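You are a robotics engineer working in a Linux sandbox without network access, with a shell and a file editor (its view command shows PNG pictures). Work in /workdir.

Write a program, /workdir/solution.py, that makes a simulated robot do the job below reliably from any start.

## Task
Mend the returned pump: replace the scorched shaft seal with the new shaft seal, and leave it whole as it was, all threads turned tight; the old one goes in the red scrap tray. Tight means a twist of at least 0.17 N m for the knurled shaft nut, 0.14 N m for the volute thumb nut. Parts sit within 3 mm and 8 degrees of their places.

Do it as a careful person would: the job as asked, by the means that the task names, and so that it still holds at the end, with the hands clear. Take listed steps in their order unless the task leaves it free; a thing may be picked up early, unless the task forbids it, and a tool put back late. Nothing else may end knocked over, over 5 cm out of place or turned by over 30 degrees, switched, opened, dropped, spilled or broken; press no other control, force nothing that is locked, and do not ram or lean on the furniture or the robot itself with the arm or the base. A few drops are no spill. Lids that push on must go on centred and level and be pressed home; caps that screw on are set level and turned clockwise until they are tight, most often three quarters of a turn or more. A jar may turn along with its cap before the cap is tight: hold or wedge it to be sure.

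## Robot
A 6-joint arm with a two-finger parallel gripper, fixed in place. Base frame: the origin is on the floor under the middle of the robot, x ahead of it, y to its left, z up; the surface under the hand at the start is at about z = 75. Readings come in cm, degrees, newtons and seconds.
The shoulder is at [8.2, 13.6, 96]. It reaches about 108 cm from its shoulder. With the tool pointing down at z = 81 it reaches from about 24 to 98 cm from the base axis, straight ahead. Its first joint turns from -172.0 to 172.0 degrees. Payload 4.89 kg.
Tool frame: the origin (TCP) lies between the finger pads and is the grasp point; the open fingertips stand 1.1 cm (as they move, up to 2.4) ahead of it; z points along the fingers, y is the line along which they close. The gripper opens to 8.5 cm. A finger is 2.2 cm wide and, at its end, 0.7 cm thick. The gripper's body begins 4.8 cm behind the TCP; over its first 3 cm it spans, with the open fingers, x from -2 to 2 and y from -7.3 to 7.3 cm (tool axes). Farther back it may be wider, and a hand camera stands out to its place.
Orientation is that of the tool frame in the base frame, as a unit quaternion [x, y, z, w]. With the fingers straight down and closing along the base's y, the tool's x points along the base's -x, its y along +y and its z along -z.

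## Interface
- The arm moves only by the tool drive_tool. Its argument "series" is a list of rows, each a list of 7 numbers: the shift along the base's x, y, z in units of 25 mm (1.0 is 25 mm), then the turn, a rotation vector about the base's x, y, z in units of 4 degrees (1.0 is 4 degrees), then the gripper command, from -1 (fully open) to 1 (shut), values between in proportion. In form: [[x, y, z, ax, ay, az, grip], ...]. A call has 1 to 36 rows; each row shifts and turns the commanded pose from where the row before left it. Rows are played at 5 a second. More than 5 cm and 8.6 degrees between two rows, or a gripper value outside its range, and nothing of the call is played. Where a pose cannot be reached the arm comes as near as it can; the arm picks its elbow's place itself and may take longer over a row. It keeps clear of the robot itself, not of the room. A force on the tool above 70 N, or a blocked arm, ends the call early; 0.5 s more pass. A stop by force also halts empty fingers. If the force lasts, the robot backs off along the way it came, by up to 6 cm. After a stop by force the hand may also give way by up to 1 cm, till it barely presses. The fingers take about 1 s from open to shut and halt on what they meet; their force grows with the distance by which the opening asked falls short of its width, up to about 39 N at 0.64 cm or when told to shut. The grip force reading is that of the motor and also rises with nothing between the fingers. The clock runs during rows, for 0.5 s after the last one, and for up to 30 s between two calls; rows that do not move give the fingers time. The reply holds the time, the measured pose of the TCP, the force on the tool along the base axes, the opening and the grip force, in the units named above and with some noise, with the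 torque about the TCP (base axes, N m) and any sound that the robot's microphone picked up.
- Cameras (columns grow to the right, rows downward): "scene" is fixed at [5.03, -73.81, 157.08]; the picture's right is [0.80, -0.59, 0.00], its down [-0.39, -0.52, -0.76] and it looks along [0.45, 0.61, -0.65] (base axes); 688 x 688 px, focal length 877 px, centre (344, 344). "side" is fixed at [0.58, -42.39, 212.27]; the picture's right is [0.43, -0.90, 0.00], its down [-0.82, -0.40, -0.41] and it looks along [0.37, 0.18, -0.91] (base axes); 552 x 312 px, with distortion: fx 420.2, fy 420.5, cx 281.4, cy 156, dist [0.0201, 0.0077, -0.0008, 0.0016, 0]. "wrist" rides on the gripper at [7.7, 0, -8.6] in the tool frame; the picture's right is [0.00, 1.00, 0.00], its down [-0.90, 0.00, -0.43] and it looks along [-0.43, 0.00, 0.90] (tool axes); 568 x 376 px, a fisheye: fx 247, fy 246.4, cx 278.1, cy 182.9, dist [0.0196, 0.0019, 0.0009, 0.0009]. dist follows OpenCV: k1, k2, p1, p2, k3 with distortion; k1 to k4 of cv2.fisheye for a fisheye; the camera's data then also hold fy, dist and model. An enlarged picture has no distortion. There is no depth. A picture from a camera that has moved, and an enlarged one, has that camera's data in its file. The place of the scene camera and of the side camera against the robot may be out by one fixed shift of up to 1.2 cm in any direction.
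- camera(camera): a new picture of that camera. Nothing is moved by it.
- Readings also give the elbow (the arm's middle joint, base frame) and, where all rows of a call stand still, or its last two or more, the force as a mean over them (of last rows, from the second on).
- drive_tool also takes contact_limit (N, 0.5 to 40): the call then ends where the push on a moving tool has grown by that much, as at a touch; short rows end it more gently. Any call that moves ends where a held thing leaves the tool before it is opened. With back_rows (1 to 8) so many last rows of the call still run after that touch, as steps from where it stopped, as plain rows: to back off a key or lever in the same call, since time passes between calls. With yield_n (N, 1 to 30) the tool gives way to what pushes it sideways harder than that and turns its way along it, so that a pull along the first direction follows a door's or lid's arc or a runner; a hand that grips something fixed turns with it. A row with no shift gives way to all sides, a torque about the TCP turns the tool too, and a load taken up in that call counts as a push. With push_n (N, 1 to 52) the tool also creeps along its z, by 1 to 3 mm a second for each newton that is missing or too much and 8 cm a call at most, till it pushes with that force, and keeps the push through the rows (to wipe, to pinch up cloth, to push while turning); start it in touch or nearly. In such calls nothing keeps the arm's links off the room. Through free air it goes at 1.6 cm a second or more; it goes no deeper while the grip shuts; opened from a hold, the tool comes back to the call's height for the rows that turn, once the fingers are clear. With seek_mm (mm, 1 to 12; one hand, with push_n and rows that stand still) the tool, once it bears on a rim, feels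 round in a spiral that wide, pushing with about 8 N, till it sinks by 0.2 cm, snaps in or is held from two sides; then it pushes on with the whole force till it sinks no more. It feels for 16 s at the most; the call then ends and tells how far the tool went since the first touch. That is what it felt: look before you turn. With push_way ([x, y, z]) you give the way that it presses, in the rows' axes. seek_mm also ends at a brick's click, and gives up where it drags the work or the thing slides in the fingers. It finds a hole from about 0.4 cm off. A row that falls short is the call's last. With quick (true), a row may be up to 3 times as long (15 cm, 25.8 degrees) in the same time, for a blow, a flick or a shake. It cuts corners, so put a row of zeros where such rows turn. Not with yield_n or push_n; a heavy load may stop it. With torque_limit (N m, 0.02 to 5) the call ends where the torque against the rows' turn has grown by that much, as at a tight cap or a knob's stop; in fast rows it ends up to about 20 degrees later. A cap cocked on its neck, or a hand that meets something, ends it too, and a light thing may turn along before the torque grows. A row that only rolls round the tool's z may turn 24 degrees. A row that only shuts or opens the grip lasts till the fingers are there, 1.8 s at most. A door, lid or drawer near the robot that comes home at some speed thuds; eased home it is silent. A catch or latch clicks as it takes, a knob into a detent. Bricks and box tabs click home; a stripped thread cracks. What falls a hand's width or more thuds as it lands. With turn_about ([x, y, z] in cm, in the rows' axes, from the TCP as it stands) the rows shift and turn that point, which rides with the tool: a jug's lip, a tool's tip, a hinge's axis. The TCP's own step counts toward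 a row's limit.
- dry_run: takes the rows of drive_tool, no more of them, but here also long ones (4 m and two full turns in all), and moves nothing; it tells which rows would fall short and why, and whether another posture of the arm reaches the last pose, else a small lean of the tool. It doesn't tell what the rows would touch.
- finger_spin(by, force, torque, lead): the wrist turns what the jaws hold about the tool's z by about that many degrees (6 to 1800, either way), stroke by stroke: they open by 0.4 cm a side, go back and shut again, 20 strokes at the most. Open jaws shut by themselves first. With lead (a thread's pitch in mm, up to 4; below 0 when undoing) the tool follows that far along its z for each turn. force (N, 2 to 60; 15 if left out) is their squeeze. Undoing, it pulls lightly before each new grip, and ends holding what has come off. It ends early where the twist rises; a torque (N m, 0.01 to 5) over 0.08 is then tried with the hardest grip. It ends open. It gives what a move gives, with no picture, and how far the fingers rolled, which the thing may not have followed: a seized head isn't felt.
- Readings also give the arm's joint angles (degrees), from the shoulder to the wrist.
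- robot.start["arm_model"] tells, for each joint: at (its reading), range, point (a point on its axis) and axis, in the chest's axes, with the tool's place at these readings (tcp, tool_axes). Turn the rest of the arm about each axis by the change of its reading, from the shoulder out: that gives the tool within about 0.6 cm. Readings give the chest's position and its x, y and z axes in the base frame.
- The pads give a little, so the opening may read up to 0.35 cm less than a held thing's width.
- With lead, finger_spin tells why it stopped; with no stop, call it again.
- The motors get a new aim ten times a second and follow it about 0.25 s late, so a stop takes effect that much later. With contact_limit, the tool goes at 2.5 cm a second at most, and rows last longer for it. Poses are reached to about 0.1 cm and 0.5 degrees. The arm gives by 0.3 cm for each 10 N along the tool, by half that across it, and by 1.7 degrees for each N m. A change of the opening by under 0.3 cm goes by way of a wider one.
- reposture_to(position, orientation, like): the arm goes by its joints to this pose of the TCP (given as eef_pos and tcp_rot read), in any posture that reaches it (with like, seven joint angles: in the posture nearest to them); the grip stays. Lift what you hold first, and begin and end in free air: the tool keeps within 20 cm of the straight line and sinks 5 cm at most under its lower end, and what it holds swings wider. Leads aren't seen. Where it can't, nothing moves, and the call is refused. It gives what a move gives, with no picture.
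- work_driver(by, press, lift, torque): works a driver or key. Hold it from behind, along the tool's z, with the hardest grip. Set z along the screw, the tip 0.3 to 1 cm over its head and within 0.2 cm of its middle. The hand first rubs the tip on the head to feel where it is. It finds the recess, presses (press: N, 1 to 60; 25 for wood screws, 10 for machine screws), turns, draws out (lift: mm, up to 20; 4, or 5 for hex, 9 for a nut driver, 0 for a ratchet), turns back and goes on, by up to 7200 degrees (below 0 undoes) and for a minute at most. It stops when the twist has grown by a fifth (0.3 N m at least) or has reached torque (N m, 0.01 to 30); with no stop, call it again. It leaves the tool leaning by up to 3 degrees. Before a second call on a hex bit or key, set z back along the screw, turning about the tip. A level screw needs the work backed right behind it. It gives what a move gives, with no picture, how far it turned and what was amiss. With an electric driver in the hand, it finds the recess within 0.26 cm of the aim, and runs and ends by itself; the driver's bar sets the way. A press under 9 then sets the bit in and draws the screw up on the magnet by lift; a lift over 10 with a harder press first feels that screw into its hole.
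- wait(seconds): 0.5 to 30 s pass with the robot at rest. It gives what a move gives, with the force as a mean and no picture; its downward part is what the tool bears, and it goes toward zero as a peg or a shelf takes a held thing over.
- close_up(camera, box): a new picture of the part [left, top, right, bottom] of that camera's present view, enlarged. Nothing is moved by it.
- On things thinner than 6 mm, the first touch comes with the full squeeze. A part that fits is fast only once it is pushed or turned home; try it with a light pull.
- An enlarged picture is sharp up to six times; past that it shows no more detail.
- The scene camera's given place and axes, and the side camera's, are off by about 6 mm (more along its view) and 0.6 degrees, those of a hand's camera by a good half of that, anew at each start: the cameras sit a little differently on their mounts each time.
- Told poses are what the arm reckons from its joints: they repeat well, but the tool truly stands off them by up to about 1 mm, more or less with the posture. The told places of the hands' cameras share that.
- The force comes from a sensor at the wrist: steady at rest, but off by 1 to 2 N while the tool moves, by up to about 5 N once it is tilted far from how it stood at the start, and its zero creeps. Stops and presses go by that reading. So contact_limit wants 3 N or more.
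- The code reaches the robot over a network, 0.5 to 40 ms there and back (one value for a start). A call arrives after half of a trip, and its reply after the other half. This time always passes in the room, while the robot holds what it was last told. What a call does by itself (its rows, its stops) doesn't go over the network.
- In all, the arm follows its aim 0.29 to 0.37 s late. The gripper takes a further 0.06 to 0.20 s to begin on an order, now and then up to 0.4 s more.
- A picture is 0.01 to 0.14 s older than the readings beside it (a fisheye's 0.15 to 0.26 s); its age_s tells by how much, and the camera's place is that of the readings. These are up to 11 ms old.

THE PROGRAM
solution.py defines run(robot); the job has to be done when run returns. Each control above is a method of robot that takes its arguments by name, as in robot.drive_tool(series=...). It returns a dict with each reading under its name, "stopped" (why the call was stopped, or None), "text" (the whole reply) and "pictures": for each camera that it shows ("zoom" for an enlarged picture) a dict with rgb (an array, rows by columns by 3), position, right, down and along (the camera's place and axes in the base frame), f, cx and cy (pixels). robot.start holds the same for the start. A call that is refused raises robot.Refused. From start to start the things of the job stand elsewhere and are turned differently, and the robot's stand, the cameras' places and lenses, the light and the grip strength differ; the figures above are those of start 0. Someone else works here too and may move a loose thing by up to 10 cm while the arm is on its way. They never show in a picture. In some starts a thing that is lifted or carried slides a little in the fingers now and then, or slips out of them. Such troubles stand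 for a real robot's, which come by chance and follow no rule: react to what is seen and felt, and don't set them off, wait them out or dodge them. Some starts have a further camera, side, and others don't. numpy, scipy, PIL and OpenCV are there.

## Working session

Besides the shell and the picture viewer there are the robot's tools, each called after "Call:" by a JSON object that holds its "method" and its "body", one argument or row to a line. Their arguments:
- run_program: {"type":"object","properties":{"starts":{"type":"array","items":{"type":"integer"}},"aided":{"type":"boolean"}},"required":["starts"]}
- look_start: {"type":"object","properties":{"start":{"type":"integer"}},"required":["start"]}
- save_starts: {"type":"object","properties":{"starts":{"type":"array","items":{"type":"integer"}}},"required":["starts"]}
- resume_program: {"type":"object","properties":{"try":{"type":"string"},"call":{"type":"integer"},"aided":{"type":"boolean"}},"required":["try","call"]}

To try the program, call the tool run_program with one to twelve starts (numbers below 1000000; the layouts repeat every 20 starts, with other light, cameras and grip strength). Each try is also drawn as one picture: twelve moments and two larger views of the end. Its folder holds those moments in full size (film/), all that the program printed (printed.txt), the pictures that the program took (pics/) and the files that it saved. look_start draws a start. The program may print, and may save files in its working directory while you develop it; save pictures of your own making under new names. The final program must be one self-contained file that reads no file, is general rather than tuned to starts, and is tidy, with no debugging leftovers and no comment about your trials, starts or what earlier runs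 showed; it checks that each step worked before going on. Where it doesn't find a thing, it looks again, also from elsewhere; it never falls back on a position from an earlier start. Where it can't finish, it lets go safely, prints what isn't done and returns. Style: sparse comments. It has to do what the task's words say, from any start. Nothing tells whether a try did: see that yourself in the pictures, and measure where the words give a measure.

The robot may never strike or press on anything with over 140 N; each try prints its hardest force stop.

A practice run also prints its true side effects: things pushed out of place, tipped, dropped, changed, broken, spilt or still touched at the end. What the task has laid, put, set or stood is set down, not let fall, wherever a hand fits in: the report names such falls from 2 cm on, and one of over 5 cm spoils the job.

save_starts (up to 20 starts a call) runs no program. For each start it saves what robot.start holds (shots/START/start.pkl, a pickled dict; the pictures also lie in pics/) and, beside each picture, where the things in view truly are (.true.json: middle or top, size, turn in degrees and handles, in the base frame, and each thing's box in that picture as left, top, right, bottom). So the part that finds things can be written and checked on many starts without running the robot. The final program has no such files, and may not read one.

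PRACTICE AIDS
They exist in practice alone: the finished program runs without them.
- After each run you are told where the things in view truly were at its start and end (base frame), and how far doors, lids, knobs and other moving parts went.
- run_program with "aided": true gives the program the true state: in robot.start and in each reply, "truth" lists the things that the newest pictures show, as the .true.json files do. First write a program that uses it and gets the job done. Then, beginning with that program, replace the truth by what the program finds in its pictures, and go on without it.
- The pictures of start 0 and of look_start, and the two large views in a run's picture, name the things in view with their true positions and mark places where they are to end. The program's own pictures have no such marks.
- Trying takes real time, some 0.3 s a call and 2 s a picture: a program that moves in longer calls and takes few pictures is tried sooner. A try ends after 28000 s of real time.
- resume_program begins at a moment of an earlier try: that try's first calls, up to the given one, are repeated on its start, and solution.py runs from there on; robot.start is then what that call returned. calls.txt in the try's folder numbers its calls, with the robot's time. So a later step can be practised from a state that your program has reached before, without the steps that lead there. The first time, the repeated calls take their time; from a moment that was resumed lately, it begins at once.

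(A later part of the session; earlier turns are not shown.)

```bash
cd /workdir && ls && cat mk.sh && wc -l p?.py && cat p0.py p1.py
```

```text
__pycache__
aided.py
bak
clean.py
dev
devlib.py
e1.py
e2.py
e3.py
e4.py
e5.py
e6.py
e7.py
geo.py
lg.sh
m0.png
m1.png
mk.sh
mont.py
mv.sh
p0.py
p1.py
p2.py
p3.py
p4.py
pics
rec.sh
runs
shots
solution.py
start0
t.png
tile.py
vis.py
vis2.py
vw.py
#!/bin/bash
cd /workdir; cat p0.py p1.py p2.py p3.py p4.py > clean.py; cat clean.py "$@" > solution.py; python3 -m py_compile solution.py && wc -l solution.py
   99 p0.py
  447 p1.py
  267 p2.py
  367 p3.py
  390 p4.py
 1570 total
"""Replaces the shaft seal of a pump. Lengths are in cm, angles in degrees."""
import itertools
from collections import Counter
from dataclasses import dataclass, field, replace
from functools import cached_property, lru_cache

import cv2
import numpy as np
from scipy.optimize import least_squares
from scipy.spatial.transform import Rotation

UP = np.array([0.0, 0.0, 1.0])
BENCH = 75.0  # first guess of its height
STUD = 5.4  # from the shaft to either stud
PUMP_TOP = 22.2
STROKE = 165  # wrist roll used, either way
SWIVEL = 105  # beyond this the first joint brings the arm up to the robot's body
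SPAN = 79  # nearly the full stretch of upper arm and forearm
PLAY = 1.2  # how much wider than a part the jaws open


def fingertip(opening):
    """How far the fingertips stand ahead of the TCP."""
    return 2.42 - 0.0245 * (opening - 1.1) ** 2


@dataclass(frozen=True)
class Tube:
    """A length of tube along a part's z or, if level, along its x."""
    radius: float
    bore: float
    top: float
    foot: float
    offset: tuple = (0, 0, 0)
    level: bool = False

    @property
    def axes(self):
        return np.roll(np.eye(3), 2 * self.level, 1)

    @cached_property
    def points(self):
        levels = np.linspace(self.foot, self.top, int((self.top - self.foot) / 0.9) + 2)
        return self.offset + (levels[:, None, None] * UP + self.radius * circle(18)).reshape(-1, 3) @ self.axes.T


@dataclass(eq=False)
class Kind:
    tubes: list
    bands: list  # places to grip, the usual one first: level, width, depth on the pads
    seat: float  # its top above the bench when fitted
    lift: float  # from its seat to clear of its post
    rights: float  # lean from which it drops upright by itself
    bulk: tuple = ()  # further tubes that have no edges to be seen
    golden: bool = False
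    pitch: float = 0.0
    tight: float = 0.0

    def __post_init__(self):
        level, self.width, depth = self.bands[0]
        self.over = fingertip(self.width) - depth + level
        self.opening = self.width + PLAY
        self.height = -min(tube.foot for tube in self.tubes if not tube.level)
        self.size = max(tube.radius + abs(tube.offset[1]) for tube in self.tubes)
        self.standoff = 3.4 + 0.8 * self.size
        self.solids = [*self.tubes, *self.bulk]

    @cached_property
    def points(self):
        return np.vstack([tube.points for tube in self.solids])


SEAL = dict(tubes=[Tube(1.25, 0.61, 0, -0.42), Tube(1.29, 0.61, -1.2, -1.8)],
            bands=[(-0.9, 2.6, 0.62)], seat=17.8, lift=5.6, rights=20)
OLD_SEAL, NEW_SEAL = Kind(**SEAL, golden=True), Kind(**SEAL)
IMPELLER = Kind(tubes=[Tube(0.92, 0.595, 0, -1.63), Tube(2.79, 0.595, -1.63, -1.8)],
                bands=[(-0.28, 1.9, 0.27), (-1.6, 5.6, 0.95)], seat=19.6, lift=3.8, rights=75,
                bulk=[Tube(2.7, 0, -0.6, -1.6)], golden=True)
SHAFT_NUT = Kind(tubes=[Tube(1.12, 0.435, 0, -1.22), Tube(0.84, 0.435, -1.22, -1.7)],
                 bands=[(-0.6, 2.4, 0.58)], seat=21.3, lift=2.0, rights=15, pitch=0.125, tight=0.17)
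THUMB_NUT = Kind(tubes=[Tube(1.06, 0.335, 0, -1.2), Tube(0.69, 0.335, -1.2, -1.7)],
                 bands=[(-0.6, 2.2, 0.59)], seat=21.7, lift=2.3, rights=15, golden=True, pitch=0.1, tight=0.14)
OUTLET = Tube(1.35, 0, -5.15, -5.83, (0, 0, -4.27), level=True)
VOLUTE = Kind(tubes=[Tube(2.04, 0, 0, -2.25), Tube(3.52, 0, -2.25, -2.6), Tube(3.52, 3.22, -2.6, -6.2),
                     *(Tube(0.98, 0.38, -2.2, -2.7, (0, side, 0)) for side in (STUD, -STUD)),
                     Tube(1.18, 0, -3.4, -5.15, OUTLET.offset, level=True), OUTLET],
              bands=[(-1.1, 4.4, 0.55), (-0.7, 4.4, 0.9), (-4.3, 7.05, 1.0), (-5.4, 7.05, 1.0)],
              seat=PUMP_TOP, lift=6.3, rights=36,
              bulk=[Tube(0.7, 0, -2.2, -2.7, (0, side, 0)) for side in (4, -4)])
VOLUTE_RESTS = [(180, 0), (145, 180), (90, 0)] + [  # lean, and turn about its own axis, when tumbled
    (tilt, spin * side) for tilt, spin in ((134, 144), (123, 28), (90, 28), (61, 124)) for side in (1, -1)]


class Stuck(Exception):
    pass


class Dropped(Exception):
    pass


def unit(v):
    return v / np.linalg.norm(v, axis=-1, keepdims=True)


def turn(vector):
    return Rotation.from_rotvec(vector, degrees=True).as_matrix()


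def heading(degrees):
    return np.array([np.cos(np.radians(degrees)), np.sin(np.radians(degrees)), 0.0])


def circle(count):
    angles = np.arange(count) * 2 * np.pi / count
    return np.column_stack([np.cos(angles), np.sin(angles), 0 * angles])


def lattice(low, high, spacing):
    """Points on the faces of a box."""
    spans = [np.linspace(a, b, int(np.ceil((b - a) / spacing)) + 1) for a, b in zip(low, high)]
    points = np.array(list(itertools.product(*spans)))
    return points[((points == low) | (points == high)).any(1)]


def lean(axes):
    """The angle of the z axis from straight up."""
    return np.degrees(np.arccos(np.clip(axes[2, 2], -1, 1)))


def bearing(v):
    return np.degrees(np.arctan2(v[1], v[0]))


def wrap(degrees):
    return (degrees + 180) % 360 - 180


def at_height(point, z):
    return np.array([point[0], point[1], z])


def apart(a, b):
    return np.linalg.norm((a - b)[..., :2], axis=-1)


class View:
    """A picture and the place of its camera, corrected by a shift and a turn."""

    def __init__(self, picture, correction=np.zeros(6)):
        self.picture = picture
        self.rgb = np.ascontiguousarray(picture["rgb"])
        told = np.array([picture[k] for k in ("right", "down", "along")], float).T
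        self.eye = picture["position"] + told @ correction[:3]
        self.axes = told @ turn(correction[3:])

    def project(self, points):
        p = self.picture
        x, y, z = np.moveaxis((points - self.eye) @ self.axes, -1, 0)
        r = np.hypot(x, y) + 1e-9
        angle = np.arctan2(r, z)
        if p.get("model") == "fisheye":
            radius = angle * np.polyval([*p["dist"][::-1], 1], angle ** 2)
            radius = np.where(angle < 1.1, radius, 99)
        else:
            radius = np.tan(np.minimum(angle, 1.4))
            if "dist" in p:
                radius = radius * np.polyval([*p["dist"][1::-1], 1], radius ** 2)
        return np.stack([p["f"] * radius * x / r + p["cx"],
                         p.get("fy", p["f"]) * radius * y / r + p["cy"]], -1)

    def shows(self, points):
        pixel = self.project(points)
        return np.all((pixel > 1) & (pixel < np.array(self.rgb.shape[1::-1]) - 2), -1)


class Plan:
    """A view redrawn to scale on a level plane: columns along x, rows along y."""

    def __init__(self, view, centre, half, step):
        self.view, self.step, self.z = view, step, centre[2]
        ticks = np.arange(2 * round(half / step) + 1) * step
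        self.corner = centre[:2] - ticks[-1] / 2
        x, y = np.meshgrid(self.corner[0] + ticks, self.corner[1] + ticks)
        self.points = np.stack([x, y, np.full_like(x, self.z)], -1)
        self.seen = view.shows(self.points)
        shrink = step * view.picture["f"] / np.linalg.norm(centre - view.eye)
        source = cv2.GaussianBlur(view.rgb, (0, 0), max(0.45 * shrink, 0.3))
        self.rgb = cv2.remap(source, view.project(self.points).astype(np.float32), None,
                             cv2.INTER_LINEAR, borderMode=cv2.BORDER_REPLICATE)

    def pixel(self, points):
        ray = points - self.view.eye
        flat = self.view.eye[:2] + ray[..., :2] * (self.z - self.view.eye[2]) / ray[..., 2:]
        return (flat - self.corner) / self.step

    def covered(self, *bodies):
        """The pixels hidden by convex bodies, each given by its points."""
        mask = np.zeros(self.seen.shape, np.uint8)
        for points in bodies:
            cv2.fillConvexPoly(mask, cv2.convexHull(np.rint(self.pixel(points)).astype(np.int32)), 1)
        return mask > 0

    @cached_property
    def grain(self):
        """Edge direction at each pixel as a doubled angle, of length 0 to 1."""
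        smooth = cv2.GaussianBlur(self.rgb.astype(np.float32), (0, 0), 1.0)
        gx, gy = (cv2.Sobel(smooth, -1, *d, scale=1 / 8) for d in ((1, 0), (0, 1)))
        power = (gx * gx + gy * gy).sum(-1) + 40
        field = ((gx + 1j * gy) ** 2).sum(-1) / power
        return field * self.seen


@dataclass
class Pose:
    """The middle of a part's top face, and its axes as columns."""
    origin: np.ndarray
    axes: np.ndarray
    fit: float = 0.0  # share of the outline found in a picture
    support: float = 0.0  # grows with the length of outline found, falls with that missed

    def carry(self, local):
        return self.origin + local @ self.axes.T

    def compose(self, local):
        return Pose(self.carry(local.origin), self.axes @ local.axes)

    def relative_to(self, frame):
        return Pose((self.origin - frame.origin) @ frame.axes, frame.axes.T @ self.axes, self.fit)

    def moved(self, change):
        return Pose(self.origin + change[:3], turn(change[3:]) @ self.axes)


def upright(origin, yaw=0.0):
    return Pose(np.array(origin, float), turn(yaw * UP))


def outline(tubes, pose, eye):
    """Visible edge points of a set of tubes, and their tangents, in the part's frame."""
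    eye = (eye - pose.origin) @ pose.axes
    rims = Counter(Tube(r, 0, z, z, tube.offset, tube.level) for tube in tubes
                   for r in (tube.radius, tube.bore) for z in (tube.top, tube.foot) if r)
    ring = circle(40)
    edges = []
    for rim in (rim for rim, count in rims.items() if count == 1):
        toward = unit((eye - rim.offset) @ rim.axes - rim.top * UP)
        edge_on = abs(toward[2]) < 0.2
        if not edge_on or any(rim.radius == tube.radius for tube in tubes):
            arc = ring[ring @ toward > 0.3] if edge_on else ring
            edges.append((rim, rim.top * UP + rim.radius * arc, np.cross(UP, arc)))
    for tube in tubes:
        toward = (eye - tube.offset) @ tube.axes
        spread = np.degrees(np.arccos(min(tube.radius / np.hypot(*toward[:2]), 1)))
        levels = np.arange(tube.foot + 0.08, tube.top, 0.16)[:, None] * UP
        edges += [(tube, tube.radius * heading(bearing(toward) + side) + levels, 0 * levels + UP)
                  for side in (-spread, spread) if spread]
    points = np.vstack([tube.offset + local @ tube.axes.T for tube, local, _ in edges])
    tangents = np.vstack([local @ tube.axes.T for tube, _, local in edges])
    rays = points[:, None] + unit(eye - points)[:, None] * np.geomspace(0.04, 9, 30)[:, None]
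    hidden = np.zeros(len(points), bool)
    for tube in tubes:
        x, y, z = np.moveaxis((rays - tube.offset) @ tube.axes, -1, 0)
        r = np.sqrt(x * x + y * y)
        hidden |= ((r < tube.radius - 0.005) & (r > tube.bore + 0.005) & (z < tube.top) & (z > tube.foot)).any(1)
    return points[~hidden], tangents[~hidden]


def drawn(plan, pose, points, tangents):
    pixels = plan.pixel(pose.carry(points))
    along = unit(plan.pixel(pose.carry(points + 0.01 * tangents)) - pixels)
    return pixels, along[:, ::-1] * [-1, 1]


def match(plan, tubes, guesses, reach):
    """Slides each guess over the plan and returns them all at their best places, best first."""
    span = int(reach / plan.step)
    field = np.pad(plan.grain, span + 1)
    found = []
    for guess in guesses:
        pixels, normals = drawn(plan, guess, *outline(tubes, guess, plan.view.eye))
        score = np.zeros((2 * span + 1, 2 * span + 1), np.float32)
        for (u, v), (nx, ny) in zip(np.rint(pixels).astype(int) + 1, normals):
            if 0 <= min(u, v) and max(u, v) <= len(plan.rgb):
                patch = field[v:v + 2 * span + 1, u:u + 2 * span + 1]
                score += patch.real * (nx * nx - ny * ny) + patch.imag * 2 * nx * ny
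        v, u = np.unravel_index(score.argmax(), score.shape)
        shift = np.array([u - span, v - span, 0]) * plan.step
        found.append(Pose(guess.origin + shift, guess.axes, score.max() / len(pixels)))
    return sorted(found, key=lambda pose: -pose.fit)


def refine(plan, tubes, start, slack):
    """Pulls the outline onto the edges; slack is how far each of six pose values may stray."""
    image = cv2.GaussianBlur(plan.rgb.astype(np.float32), (0, 0), 0.8)
    offsets = np.arange(-12, 12.1, 0.5)
    slack, change = np.array(slack, float), np.zeros(6)
    for width in (4.0, 2.5, 1.6, 1.2):
        pose = start.moved(change * slack)
        points, tangents = outline(tubes, pose, plan.view.eye)
        pixels, normals = drawn(plan, pose, points, tangents)
        probes = (pixels[:, None] + normals[:, None] * offsets[:, None]).astype(np.float32)
        slope = np.linalg.norm(np.gradient(cv2.remap(image, probes, None, cv2.INTER_LINEAR), axis=1), axis=2)
        peaks = slope * (slope >= np.roll(slope, 1, 1)) * (slope >= np.roll(slope, -1, 1))
        best = np.clip((peaks / (1 + (offsets / width) ** 2) ** 2).argmax(1), 1, len(offsets) - 2)
        a, b, c = (slope[np.arange(len(best)), best + k] for k in (-1, 0, 1))
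        gap = offsets[best] + np.clip(0.25 * (c - a) / (2 * b - a - c + 1e-6), -0.25, 0.25)
        edges, weight = pixels + normals * gap[:, None], b / (b + 6)

        def misfit(values):
            moved = plan.pixel(start.moved(values * slack).carry(points))
            return np.r_[weight * ((moved - edges) * normals).sum(1), 0.3 * values]

        change = least_squares(misfit, change, loss="cauchy", f_scale=0.25 * width, max_nfev=12).x
    pose = start.moved(change * slack)
    pixels, normals = drawn(plan, pose, points, tangents)
    field = plan.grain
    u, v = np.clip(np.rint(pixels).astype(int), 0, len(field) - 1).T
    agree = (field[v, u] * (normals[:, 0] - 1j * normals[:, 1]) ** 2).real
    close = np.abs(((pixels - edges) * normals).sum(1)) < 2
    pose.fit = float(np.mean(close * np.clip(agree, 0, 1)))
    pose.support = (pose.fit - 0.25) * np.sqrt(len(points))
    return pose


def channels(plan, blur=0.8):
    red, green, blue = np.moveaxis(cv2.GaussianBlur(plan.rgb.astype(np.float32), (0, 0), blur), -1, 0)
    return red, green, blue, (red - blue) / (red + blue + 20)


def golden(plan):
    red, green, _, warmth = channels(plan)
    return (warmth > 0.16) & (green > 0.62 * red)


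def reddish(plan):
    red, green, _, warmth = channels(plan)
    return (warmth > 0.25) & (green < 0.55 * red)


def around(image, pixel, half):
    return float(cv2.getRectSubPix(image, (2 * half + 1,) * 2, tuple(map(float, pixel))).mean())


def bare_bench(plan):
    warmth = channels(plan)[3]
    bluish = warmth[plan.seen & (warmth < -0.2)]
    return plan.seen & (warmth < (0.42 * np.median(bluish) if bluish.size else -1))


def dark(plan):
    return (plan.rgb.min(-1) < 95) & ~bare_bench(plan) & ~reddish(plan)


def bench_area(plan):
    """The bench and all that stands on it."""
    bare = cv2.erode(bare_bench(plan).astype(np.uint8), np.ones((7, 7), np.uint8))
    _, labels, stats, _ = cv2.connectedComponentsWithStats(bare)
    wide = (bare > 0) & (stats[labels, cv2.CC_STAT_AREA] * plan.step ** 2 > 40)
    return plan.covered(plan.points[wide]) if wide.any() else wide


def blobs(plan, mask, least, most):
    """Middles of the mask's patches that have an area between the bounds."""
    _, _, stats, middles = cv2.connectedComponentsWithStats((mask & plan.seen).astype(np.uint8))
    areas = stats[1:, cv2.CC_STAT_AREA] * plan.step ** 2
    return [at_height(plan.corner + m * plan.step, plan.z)
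            for m, area in zip(middles[1:], areas) if least < area < most]


def largest_patch(plan, mask, least):
    contours, _ = cv2.findContours((mask & plan.seen).astype(np.uint8), cv2.RETR_EXTERNAL,
                                   cv2.CHAIN_APPROX_SIMPLE)
    contour = max(contours, key=cv2.contourArea, default=None)
    if contour is None or cv2.contourArea(contour) * plan.step ** 2 < least:
        return None
    return (plan.corner + contour * plan.step).astype(np.float32)


def resting(kind, floor, axes):
    """The pose with these axes in which the part touches the floor, its middle over the given point."""
    return Pose(at_height(floor + kind.height / 2 * axes[:, 2], floor[2] - (kind.points @ axes[2]).min()), axes)


def tipped(yaw, tilt, spin=0):
    return Rotation.from_euler("ZYZ", [yaw, tilt, spin], degrees=True).as_matrix()


def close_plan(view, kind, point, reach, coarse=1):
    step = 0.02 if kind.size < 2 else 0.03 if kind.size < 4 else 0.05
    return Plan(view, point, kind.size + reach + 1.5, coarse * step)


def settled_poses(plan, kind, floor, reach):
    """The best poses in which the part stands on an end or, if small, lies on its side."""
    ways = [(yaw, 0) for yaw in range(0, 360, 4)] if kind is VOLUTE else [(0, 0), (0, 180)]
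    if kind.size < 2:
        ways += [(yaw, 90) for yaw in range(0, 360, 10)]
    guesses = match(plan, kind.tubes, [resting(kind, floor, tipped(*way)) for way in ways], reach)
    guesses = guesses[:3] + [guess for guess in guesses[3:] if lean(guess.axes) % 180 < 1 and kind is not VOLUTE]
    return [refine(plan, kind.tubes, guess, [0.3, 0.3, 0, 0, 0, 3 * (kind is VOLUTE or lean(guess.axes) % 180 > 1)])
            for guess in guesses]


def leans(step):
    return [(yaw, tilt) for tilt in range(0, 181, step)
            for yaw in np.linspace(0, 360, int(360 / step * np.sin(np.radians(tilt))) + 1, endpoint=False)]


def volute_shapes(view, floor, reach):
    """The poses in which the volute best covers what is dark, with its outlet on yellow."""
    plan = close_plan(view, VOLUTE, floor + 0.7 * VOLUTE.height * UP, reach, 6)
    span = int(reach / plan.step)
    shade, yellow = (np.pad(image.astype(np.float32), span)
                     for image in (plan.seen * (2 * dark(plan) - 1), 4 * golden(plan)))

    def placed(axes):
        guess = resting(VOLUTE, floor, axes)
        bodies = [guess.carry(tube.points) for tube in VOLUTE.tubes]
        score = sum(cv2.matchTemplate(image, plan.covered(*shape).astype(np.float32), cv2.TM_CCORR)
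                    for image, shape in ((shade, bodies), (yellow, bodies[-1:])))
        v, u = np.unravel_index(score.argmax(), score.shape)
        return Pose(guess.origin + np.array([u - span, v - span, 0]) * plan.step, axes, score.max())

    found = [placed(tipped(*way, spin)) for way in leans(20) for spin in range(0, 360, 20)]
    found = sorted(found, key=lambda pose: -pose.fit)[:12]
    for step in (8, 4):
        turns = [turn(vector) for vector in itertools.product((-step, 0, step), repeat=3)]
        found = [max((placed(change @ pose.axes) for change in turns), key=lambda p: p.fit) for pose in found]
    return found


def leaning_poses(view, kind, floor, reach, ways, hints=()):
    """The best poses near those that the ways of leaning and the hints suggest."""
    rough, plan = (close_plan(view, kind, floor + 0.7 * kind.height * UP, reach, coarse) for coarse in (2.4, 1))
    guesses = match(rough, kind.tubes, [resting(kind, floor, tipped(*way)) for way in ways], reach)[:10]
    free = [0.3, 0.3, 0.1 * kind.size, 4, 4, 4]
    poses = [refine(rough, kind.tubes, guess, free) for guess in (*guesses, *hints)]
    poses = sorted((pose for pose in poses if coloured_like(rough, kind, pose)), key=lambda pose: -pose.support)
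    return [refine(plan, kind.tubes, pose, free) for pose in poses[:3]]


def tumbled_poses(view, kind, floor, reach, hints):
    if kind is not VOLUTE:
        return leaning_poses(view, kind, floor, reach, leans(15), hints)
    ways = [(yaw, *rest) for rest in VOLUTE_RESTS for yaw in range(0, 360, 6)]
    return leaning_poses(view, kind, floor, reach, ways, [*hints, *volute_shapes(view, floor, reach)])


def hanging_poses(view, stud, outward):
    """The best poses of the volute as it hangs on a stud like a hat on a peg."""
    ways = itertools.product(outward + np.arange(-45, 46, 15), (45, 58, 70), range(0, 360, 15))
    return leaning_poses(view, VOLUTE, stud + 2 * heading(outward) + 14.5 * UP, 3, ways)


def coloured_like(plan, kind, pose):
    body, head = (plan.covered(*(pose.carry(tube.points) for tube in tubes)) for tubes in (kind.solids, kind.tubes[:1]))
    if not head.any() or (bare_bench(plan) | reddish(plan))[body].mean() > 0.45:
        return False
    from_below = unit(plan.view.eye - pose.origin) @ pose.axes[:, 2] < -0.6
    if kind is VOLUTE or (from_below and kind in (OLD_SEAL, NEW_SEAL)):
        return dark(plan)[body].mean() > 0.5
    gold = max(golden(plan)[mask].mean() for mask in (head, body))
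    return gold > 0.15 if kind.golden else gold < 0.42


def likely_poses(view, kind, floor, reach, doubt=0.7, hints=()):
    """The poses of a loose part near a point of the floor, whose height is in some doubt; likeliest first."""
    plan = close_plan(view, kind, floor + 0.7 * kind.height * UP, reach)
    poses = [p for p in settled_poses(plan, kind, floor, reach) if p.fit > 0.36 and coloured_like(plan, kind, p)]
    if all(pose.fit < 0.5 for pose in poses):
        poses += [replace(pose, support=pose.support - 0.5) for pose in tumbled_poses(view, kind, floor, reach, hints)
                  if pose.fit > 0.4 and abs(pose.carry(kind.points)[:, 2].min() - floor[2]) < doubt]
    return sorted(poses, key=lambda pose: -pose.support)


def triangulate(kind, pose, view, other):
    """The pose, moved along its line of sight to where another view shows it best."""
    plan, sight = close_plan(other, kind, pose.origin, 1.5), unit(pose.origin - view.eye)
    guesses = [Pose(pose.origin + depth * sight, pose.axes) for depth in np.arange(-2, 2, 0.08)]
    found = refine(plan, kind.tubes, match(plan, kind.tubes, guesses, 0.08)[0], [0.05, 0.05, 0.05, 2, 2, 2])
    found.fit *= coloured_like(plan, kind, found)
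    found.support += pose.support
    return found


def spot_pumps(view, centre, half):
    """Poses at which two brass nuts flank a dark cap with a yellow outlet, likeliest first."""
    plan = Plan(view, centre, half, 0.2)
    green = channels(plan)[1]
    spots = blobs(plan, golden(plan), 1.2, 16)
    found = []
    for a, b in itertools.permutations(spots, 2):
        if abs(apart(a, b) - 2 * STUD) < 1.3:
            pose = upright((a + b) / 2, bearing(a - b) - 90)
            cap, outlet = plan.pixel(pose.carry(np.array([[0, 0, 0.8], [-5.9, 0, -3.0]])))
            miss = min(np.linalg.norm(plan.pixel(s) - outlet) for s in spots) * plan.step
            shine = [around(green, pixel, 4) / 255 for pixel in (outlet, cap, plan.pixel(a), plan.pixel(b))]
            pose.fit = 1 - (miss + abs(apart(a, b) - 2 * STUD)) / 3 + shine[0] - shine[1] - max(shine[2:])
            found.append(pose)
    return sorted((p for p in found if p.fit > -0.1), key=lambda pose: -pose.fit)


def spot_tray(view, centre):
    plan = Plan(view, centre + 3 * UP, 45, 0.2)
    patch = largest_patch(plan, reddish(plan), 60)
    if patch is None:
        return None
    middle, size, angle = cv2.minAreaRect(patch)
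    if np.abs(np.sort(size) - [10.7, 13.7]).max() > 2.2:
        return None
    return upright(at_height(middle, centre[2]), angle + (90 if size[1] > size[0] else 0))


def spot_leaflet(view, centre, back):
    """The middle of the leaflet's foot, with x pointing behind it."""
    plan = Plan(view, centre, 60, 0.25)
    bench = bare_bench(plan)
    beyond = (plan.points - centre) @ back > -8
    pale = plan.rgb.min(-1) > max(100, 0.65 * np.percentile(plan.rgb.min(-1)[plan.seen], 98))
    patch = largest_patch(plan, pale & beyond & ~bench, 250)
    if patch is None:
        return None
    corners = cv2.approxPolyDP(cv2.convexHull(patch), 1.0, True)[:, 0]
    feet = [(a, b) for a, b in zip(corners, np.roll(corners, -1, 0))
            if abs(unit(b - a) @ back[:2]) < 0.6 and apart(a, b) > 20]
    if not feet:
        return None
    a, b = sorted(min(feet, key=lambda ends: sum(ends) @ back[:2]),
                  key=lambda end: end @ np.cross(UP, back)[:2])
    return upright(at_height((a + b) / 2, centre[2]), bearing(b - a) - 90) if apart(a, b) > 36 else None


def calibrate(sightings, nuts, doubt):
    """The camera correction and the two nut tops that explain the sightings; doubt is that of their height."""
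    def places(values):
        return [nut + [*values[6 + 2 * k:8 + 2 * k], values[10]] for k, nut in enumerate(nuts)]

    def misfit(values):
        tops = places(values)
        errors = [(View(picture, values[:6]).project(tops[k]) - pixel) * 900 / picture["f"]
                  for picture, k, pixel in sightings]
        return np.r_[np.concatenate(errors), (apart(*tops) - 2 * STUD) / 0.01, values[:6] / 0.3, values[10] / doubt]

    values = least_squares(misfit, np.zeros(11), loss="soft_l1", f_scale=2).x
    return values[:6], places(values)
```

```bash
cd /workdir && cat p2.py
```

```text
def tool(yaw, tilt=0.0):
    """Tool axes with the camera toward yaw; a positive tilt leans the hand away from that side."""
    return turn(yaw * UP) @ np.diag([1.0, -1.0, -1.0]) @ turn([0, tilt, 0])


def opened(width):
    return max(1 - 2 * width / 8.5, -1.0)


class Arm:
    def __init__(self, robot):
        self.robot = robot
        self.grip = -1.0
        self.held_width = None
        self.correction = np.zeros(6)
        self.read(robot.start)
        model = robot.start["arm_model"]
        points, axes = np.array(model["point"]), np.array(model["axis"])
        self.shoulder = points[0] + robot.start["chest position"]
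        self.sidestep = (points[6] - points[0]) @ axes[1]
        self.neck = (model["tcp"] - points[5]) @ axes[6]
        self.lens = robot.start["pictures"]["wrist"]
        first = View(self.lens)
        self.mount = Pose(first.eye, first.axes).relative_to(self.pose)

    def read(self, reply):
        self.reply = reply
        self.position = np.array(reply["eef_pos"], float)
        self.axes = Rotation.from_quat(reply["tcp_rot"]).as_matrix()
        self.pose = Pose(self.position, self.axes)
        self.roll = reply["joint angles"][6]

    def wrist(self, position, pointing):
        """The wrist's middle, its way to the forearm's side, and the tool's x at zero roll."""
        middle = position - self.neck * pointing
        swing = np.arcsin(min(self.sidestep / apart(middle, self.shoulder), 1))
        side = heading(bearing(middle - self.shoulder) - np.degrees(swing) - 90)
        return middle, side, unit(np.cross(pointing, side))

    def roll_at(self, position, axes):
        zero = self.wrist(position, axes[:, 2])[2] @ axes
        return -bearing(zero)

    def stretch(self, position, axes):
        """From the shoulder to the far end of the forearm."""
        middle, side, back = self.wrist(position, axes[:, 2])
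        return middle + 10 * back + self.sidestep * side - self.shoulder

    def reaches(self, position, axes):
        stretch, side = self.stretch(position, axes), self.wrist(position, axes[:, 2])[1]
        off_stand = stretch[2] > -7 or np.hypot(*stretch[:2]) > 32
        return (22 < np.linalg.norm(stretch) < SPAN and off_stand and abs(wrap(bearing(side) + 90)) < SWIVEL
                and abs(self.roll_at(position, axes)) < STROKE + 3)

    def within_reach(self, position, axes):
        """The position, drawn toward the shoulder as far as the arm needs."""
        nearer = [position + step * heading(bearing(self.shoulder - position)) for step in range(30)]
        return next((p for p in nearer if np.linalg.norm(self.stretch(p, axes)) < SPAN), position)

    def links(self, position, axes):
        """Points along the middle of the wrist and the forearm."""
        middle, side, back = self.wrist(position, axes[:, 2])
        wrist = [middle + a * back + b * side for a, b in ((-3, 0), (3, 0), (10, -3), (10, 5), (10, self.sidestep))]
        half = (self.shoulder - wrist[-1]) / 2
        forearm = half + unit(np.cross(half, side)) * np.sqrt(max(41 ** 2 - half @ half, 0))
        return np.array(wrist + [wrist[-1] + share * forearm for share in (0.15, 0.3, 0.45)])

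    def between(self, start, end, count):
        """Poses along a straight line that keep the wrist within its roll range."""
        first, last = self.roll_at(*start), self.roll_at(*end)
        for t in np.linspace(0, 1, count + 1):
            position = start[0] + t * (end[0] - start[0])
            z = unit(start[1][:, 2] * (1 - t) + end[1][:, 2] * t)
            x = turn(z * (first + t * (last - first))) @ self.wrist(position, z)[2]
            yield position, np.column_stack([x, np.cross(z, x), z])

    def drive(self, rows, **options):
        """Plays the rows and tells whether they were stopped."""
        for first in range(0, len(rows), 36):
            series = [[float(value) for value in row] for row in rows[first:first + 36]]
            self.grip = series[-1][6]
            self.read(self.robot.drive_tool(series=series, **options))
            if self.held_width and self.reply["grip_width"] < self.held_width - 0.8:
                raise Dropped
            if self.reply["stopped"]:
                return True
        return False

    def still(self, grip=None, count=1):
        return [[0] * 6 + [self.grip if grip is None else grip]] * count

    def rolling(self, degrees, grip, step=23.9):
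        """Rows that turn the upright tool, anticlockwise from above."""
        count = int(abs(degrees) / step) + 1
        return [[0, 0, 0, 0, 0, degrees / count / 4, grip]] * count

    def swing_clear(self):
        """Turns the whole arm about its first joint, away from the robot's body."""
        swivel = self.reply["joint angles"][0]
        excess = swivel - np.clip(swivel, 5 - SWIVEL, SWIVEL - 5)
        if excess:
            self.drive(self.rolling(-excess, self.grip, 2.5), turn_about=(self.shoulder - self.position).tolist())

    def follow(self, poses, step=4.0, rest=0, **options):
        rows, start = [], (self.position, self.axes)
        for end in poses:
            for count in itertools.count(int(np.linalg.norm(end[0] - start[0]) / step) + 1):
                way = list(self.between(start, end, count))
                spins = Rotation.from_matrix([b[1] @ a[1].T for a, b in zip(way, way[1:])])
                if spins.magnitude().max() < np.radians(8.3):
                    break
            shift = (end[0] - start[0]) / count / 2.5
            if rows and shift @ rows[-1][:3] < 0.55 * np.linalg.norm(shift) * np.linalg.norm(rows[-1][:3]) - 0.01:
                rows += self.still()
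            rows += [[*shift, *(spin / 4), self.grip] for spin in spins.as_rotvec(degrees=True)]
            start = end
        return self.drive(rows + self.still(count=rest), **options)

    def move(self, position, axes=None, **options):
        return self.follow([(position, self.axes if axes is None else axes)], **options)

    def settle(self, position, axes):
        for _ in range(3):
            if apart(self.position, position) < 0.05:
                return
            self.move(self.position + 0.7 * (position - self.position), axes)

    def feel(self, position, limit=5, step=0.3):
        """Moves until something is touched; a touch counts once it is felt twice."""
        while self.move(position, step=step, contact_limit=limit):
            touch = self.position
            if "blocked" in self.reply["stopped"]:
                return True
            if self.move(position, step=0.1, contact_limit=3) and np.linalg.norm(self.position - touch) < 0.3:
                return True
        return False

    def open(self, width):
        self.held_width = None
        self.drive(self.still(opened(width)))

    def view(self, picture):
        """A picture of the hand's camera, placed by the TCP reading to which all moves refer."""
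        lever = View(picture).axes @ (self.mount.origin @ self.mount.axes)
        return View(dict(picture, position=self.position + lever), self.correction)

    def camera(self):
        return self.view(self.robot.camera(camera="wrist")["pictures"]["wrist"])

    def zoom(self, point, radius):
        right, down, along = (self.axes @ self.mount.axes).T
        view = self.view(dict(self.lens, right=right, down=down, along=along))
        size = np.array(view.rgb.shape[1::-1])
        half = int(np.clip(1.1 * self.lens["f"] * np.arctan(radius / np.linalg.norm(point - view.eye)),
                           47, size[1] // 2))
        u, v = np.clip(view.project(point), half, size - half).astype(int).tolist()
        reply = self.robot.close_up(camera="wrist", box=[u - half, v - half, u + half, v + half])
        return self.view(reply["pictures"]["zoom"])


@dataclass
class Block:
    """An obstacle: a box about a pose, grown sideways by a radius."""
    pose: Pose
    half: tuple
    radius: float = 0.0

    def distance(self, points):
        beyond = np.abs((points - self.pose.origin) @ self.pose.axes) - self.half
        flat = np.linalg.norm(np.maximum(beyond[..., :2], 0), axis=-1) + np.minimum(beyond[..., :2].max(-1), 0)
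        both = np.stack([flat - self.radius, beyond[..., 2]], -1)
        return np.linalg.norm(np.maximum(both, 0), axis=-1) + np.minimum(both.max(-1), 0)

    def top(self):
        return self.pose.origin[2] + np.abs(self.pose.axes[2]) @ np.add(self.half, (self.radius, self.radius, 0))

    def shadow(self, plan):
        """The part of a plan that the block hides."""
        corners = np.array(list(itertools.product((-1, 1), repeat=3))) * self.half
        points = self.pose.carry((corners[:, None] + (self.radius + 0.5) * circle(12)).reshape(-1, 3))
        points[:, 2] = np.minimum(points[:, 2], plan.view.eye[2] - 2)
        return plan.covered(points)


def block(pose, middle, half, radius=0.0):
    return Block(Pose(pose.carry(np.array(middle, float)), pose.axes), half, radius)


def hand_boxes(narrow, wide):
    """Lowest and highest corners of the hand's +y half, in the tool's frame, over a range of openings."""
    inner, outer, tip = narrow / 2, wide / 2, fingertip(narrow)
    return [((-1.1, inner, tip - 4), (1.1, outer + 0.8, tip)),  # finger
            ((-1.7, 0.7 * inner, -5), (1.7, outer + 3.2, tip - 3.9)),  # knuckle
            ((-2, 0, -10.5), (2, min(outer + 5, 7.3), -4.8)),  # palm and links
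            ((-3.8, 0, -20), (3.8, 3.8, -10.4)),  # flange
            ((3, 0, -12.8), (9.7, 1.5, -8.6)),  # camera
            ((-5.4, 0, -12.3), (-2, 1.7, -8.6))]  # box opposite the camera


@lru_cache
def hand_points(opening):
    points = np.vstack([lattice(low, high, 1.8) for low, high in hand_boxes(opening, opening)])
    return np.vstack([points, points * [1, -1, 1]])


@dataclass
class Grip:
    """A way to take a loose part."""
    tool: Pose  # in the part's frame
    width: float
    gain: int  # 0 only moves the part, 1 turns it toward upright, 2 is fit for work
    release: np.ndarray  # tool axes, up to a yaw, in which to put the part down


def holds(kind, pose, yaw):
    """Cost, tool axes in the part's frame, band, gain and release of each way to hold a part."""
    tipped_by = lean(pose.axes)
    first = 180 if kind is VOLUTE else bearing((UP if 5 < tipped_by < 175 else heading(yaw)) @ pose.axes)
    aims = [aim for aim in (*np.linspace(0, kind.rights, 4), 90) if aim < tipped_by - 10 - aim / 9]
    least, most = (-53, 68) if kind is VOLUTE else (-46, 61)
    for spin, angle in itertools.product(range(-180, 180, 15), np.arange(-180, 180, 7.5)):
        local = tool(first + spin, angle)
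        axes = pose.axes @ local
        slant = 180 - lean(axes)
        for rank, band in enumerate(kind.bands if slant < most and axes[2, 0] > -0.55 else ()):
            cost = slant ** 2 / 60 + 10 * rank + abs(spin) / 20 + 40 * abs(axes[2, 1]) + 60 * max(-axes[2, 0], 0)
            if kind is OLD_SEAL:
                yield cost, local, band, 2 * (slant < 8), axes
            elif rank == angle == 0 and (kind is not VOLUTE or abs(spin) <= 30):
                yield cost, local, band, 2, tool(0)
            else:
                yield cost + 1000, local, band, 0, axes
                for aim in aims:
                    tilt = angle - np.sign(angle) * aim
                    outlet_up = local[0] @ tool(0, tilt)[2] < -0.85
                    if least < tilt < most and (aim < 90 or kind is not VOLUTE or outlet_up):
                        yield cost + 100 + tilt ** 2 / 45 + 2 * aim, local, band, 1, tool(0, tilt)
    if kind.size < 2 and 60 < tipped_by < 120:
        for side, tilt in itertools.product((-90, 90), range(-30, 46, 15)):
            axes = tool(bearing(pose.axes[:, 2]) + side, tilt)
            yield 1000 + abs(tilt), pose.axes.T @ axes, (-kind.height / 2, kind.height, 0.7), 0, axes


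def fouls(kind, place, width):
    """Whether the hand would meet the part on its way in, other than with the pads."""
    points = (kind.points - place.origin) @ place.axes
    points[:, 1] = np.abs(points[:, 1])
    return any(((points > (low[0] - 0.25, low[1], -np.inf)) & (points < np.add(high, (0.25, 0.25, 0)))).all(1).any()
               for low, high in hand_boxes(width + 0.2, width + PLAY))


def grips(kind, pose, floor, yaw, bias=0.0):
    """The grips that keep the hand off the floor as it takes the part and as it puts it down, best first."""
    sideways, deeper = (a.ravel() for a in np.meshgrid(np.linspace(-0.75, 0.75, 11), np.linspace(-0.5, 0.3, 9)))
    for _, local, (level, width, depth), gain, release in sorted(holds(kind, pose, yaw), key=lambda h: h[0]):
        on_pads = np.column_stack([sideways, 0 * sideways, fingertip(width) - depth - deeper])
        before, after = (
            height - on_pads @ axes[2] + (hand_points(width) @ axes[2]).min() for height, axes in
            ((pose.carry(level * UP)[2] - floor, pose.axes @ local),
             (-((kind.points - level * UP) @ local @ release[2]).min(), release)))
        cost = np.hypot(sideways - bias, 2 * deeper) + 6 * np.maximum(0.2 - before, 0) + 4 * np.maximum(0.1 - after, 0)
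        cost[(before < 0.08) | (after < -0.25) | (depth + deeper < 0.2)] = np.inf
        place = Pose(level * UP - local @ on_pads[cost.argmin()], local)
        if cost.min() < np.inf and not fouls(kind, place, width):
            yield Grip(place, width, gain, release)
```

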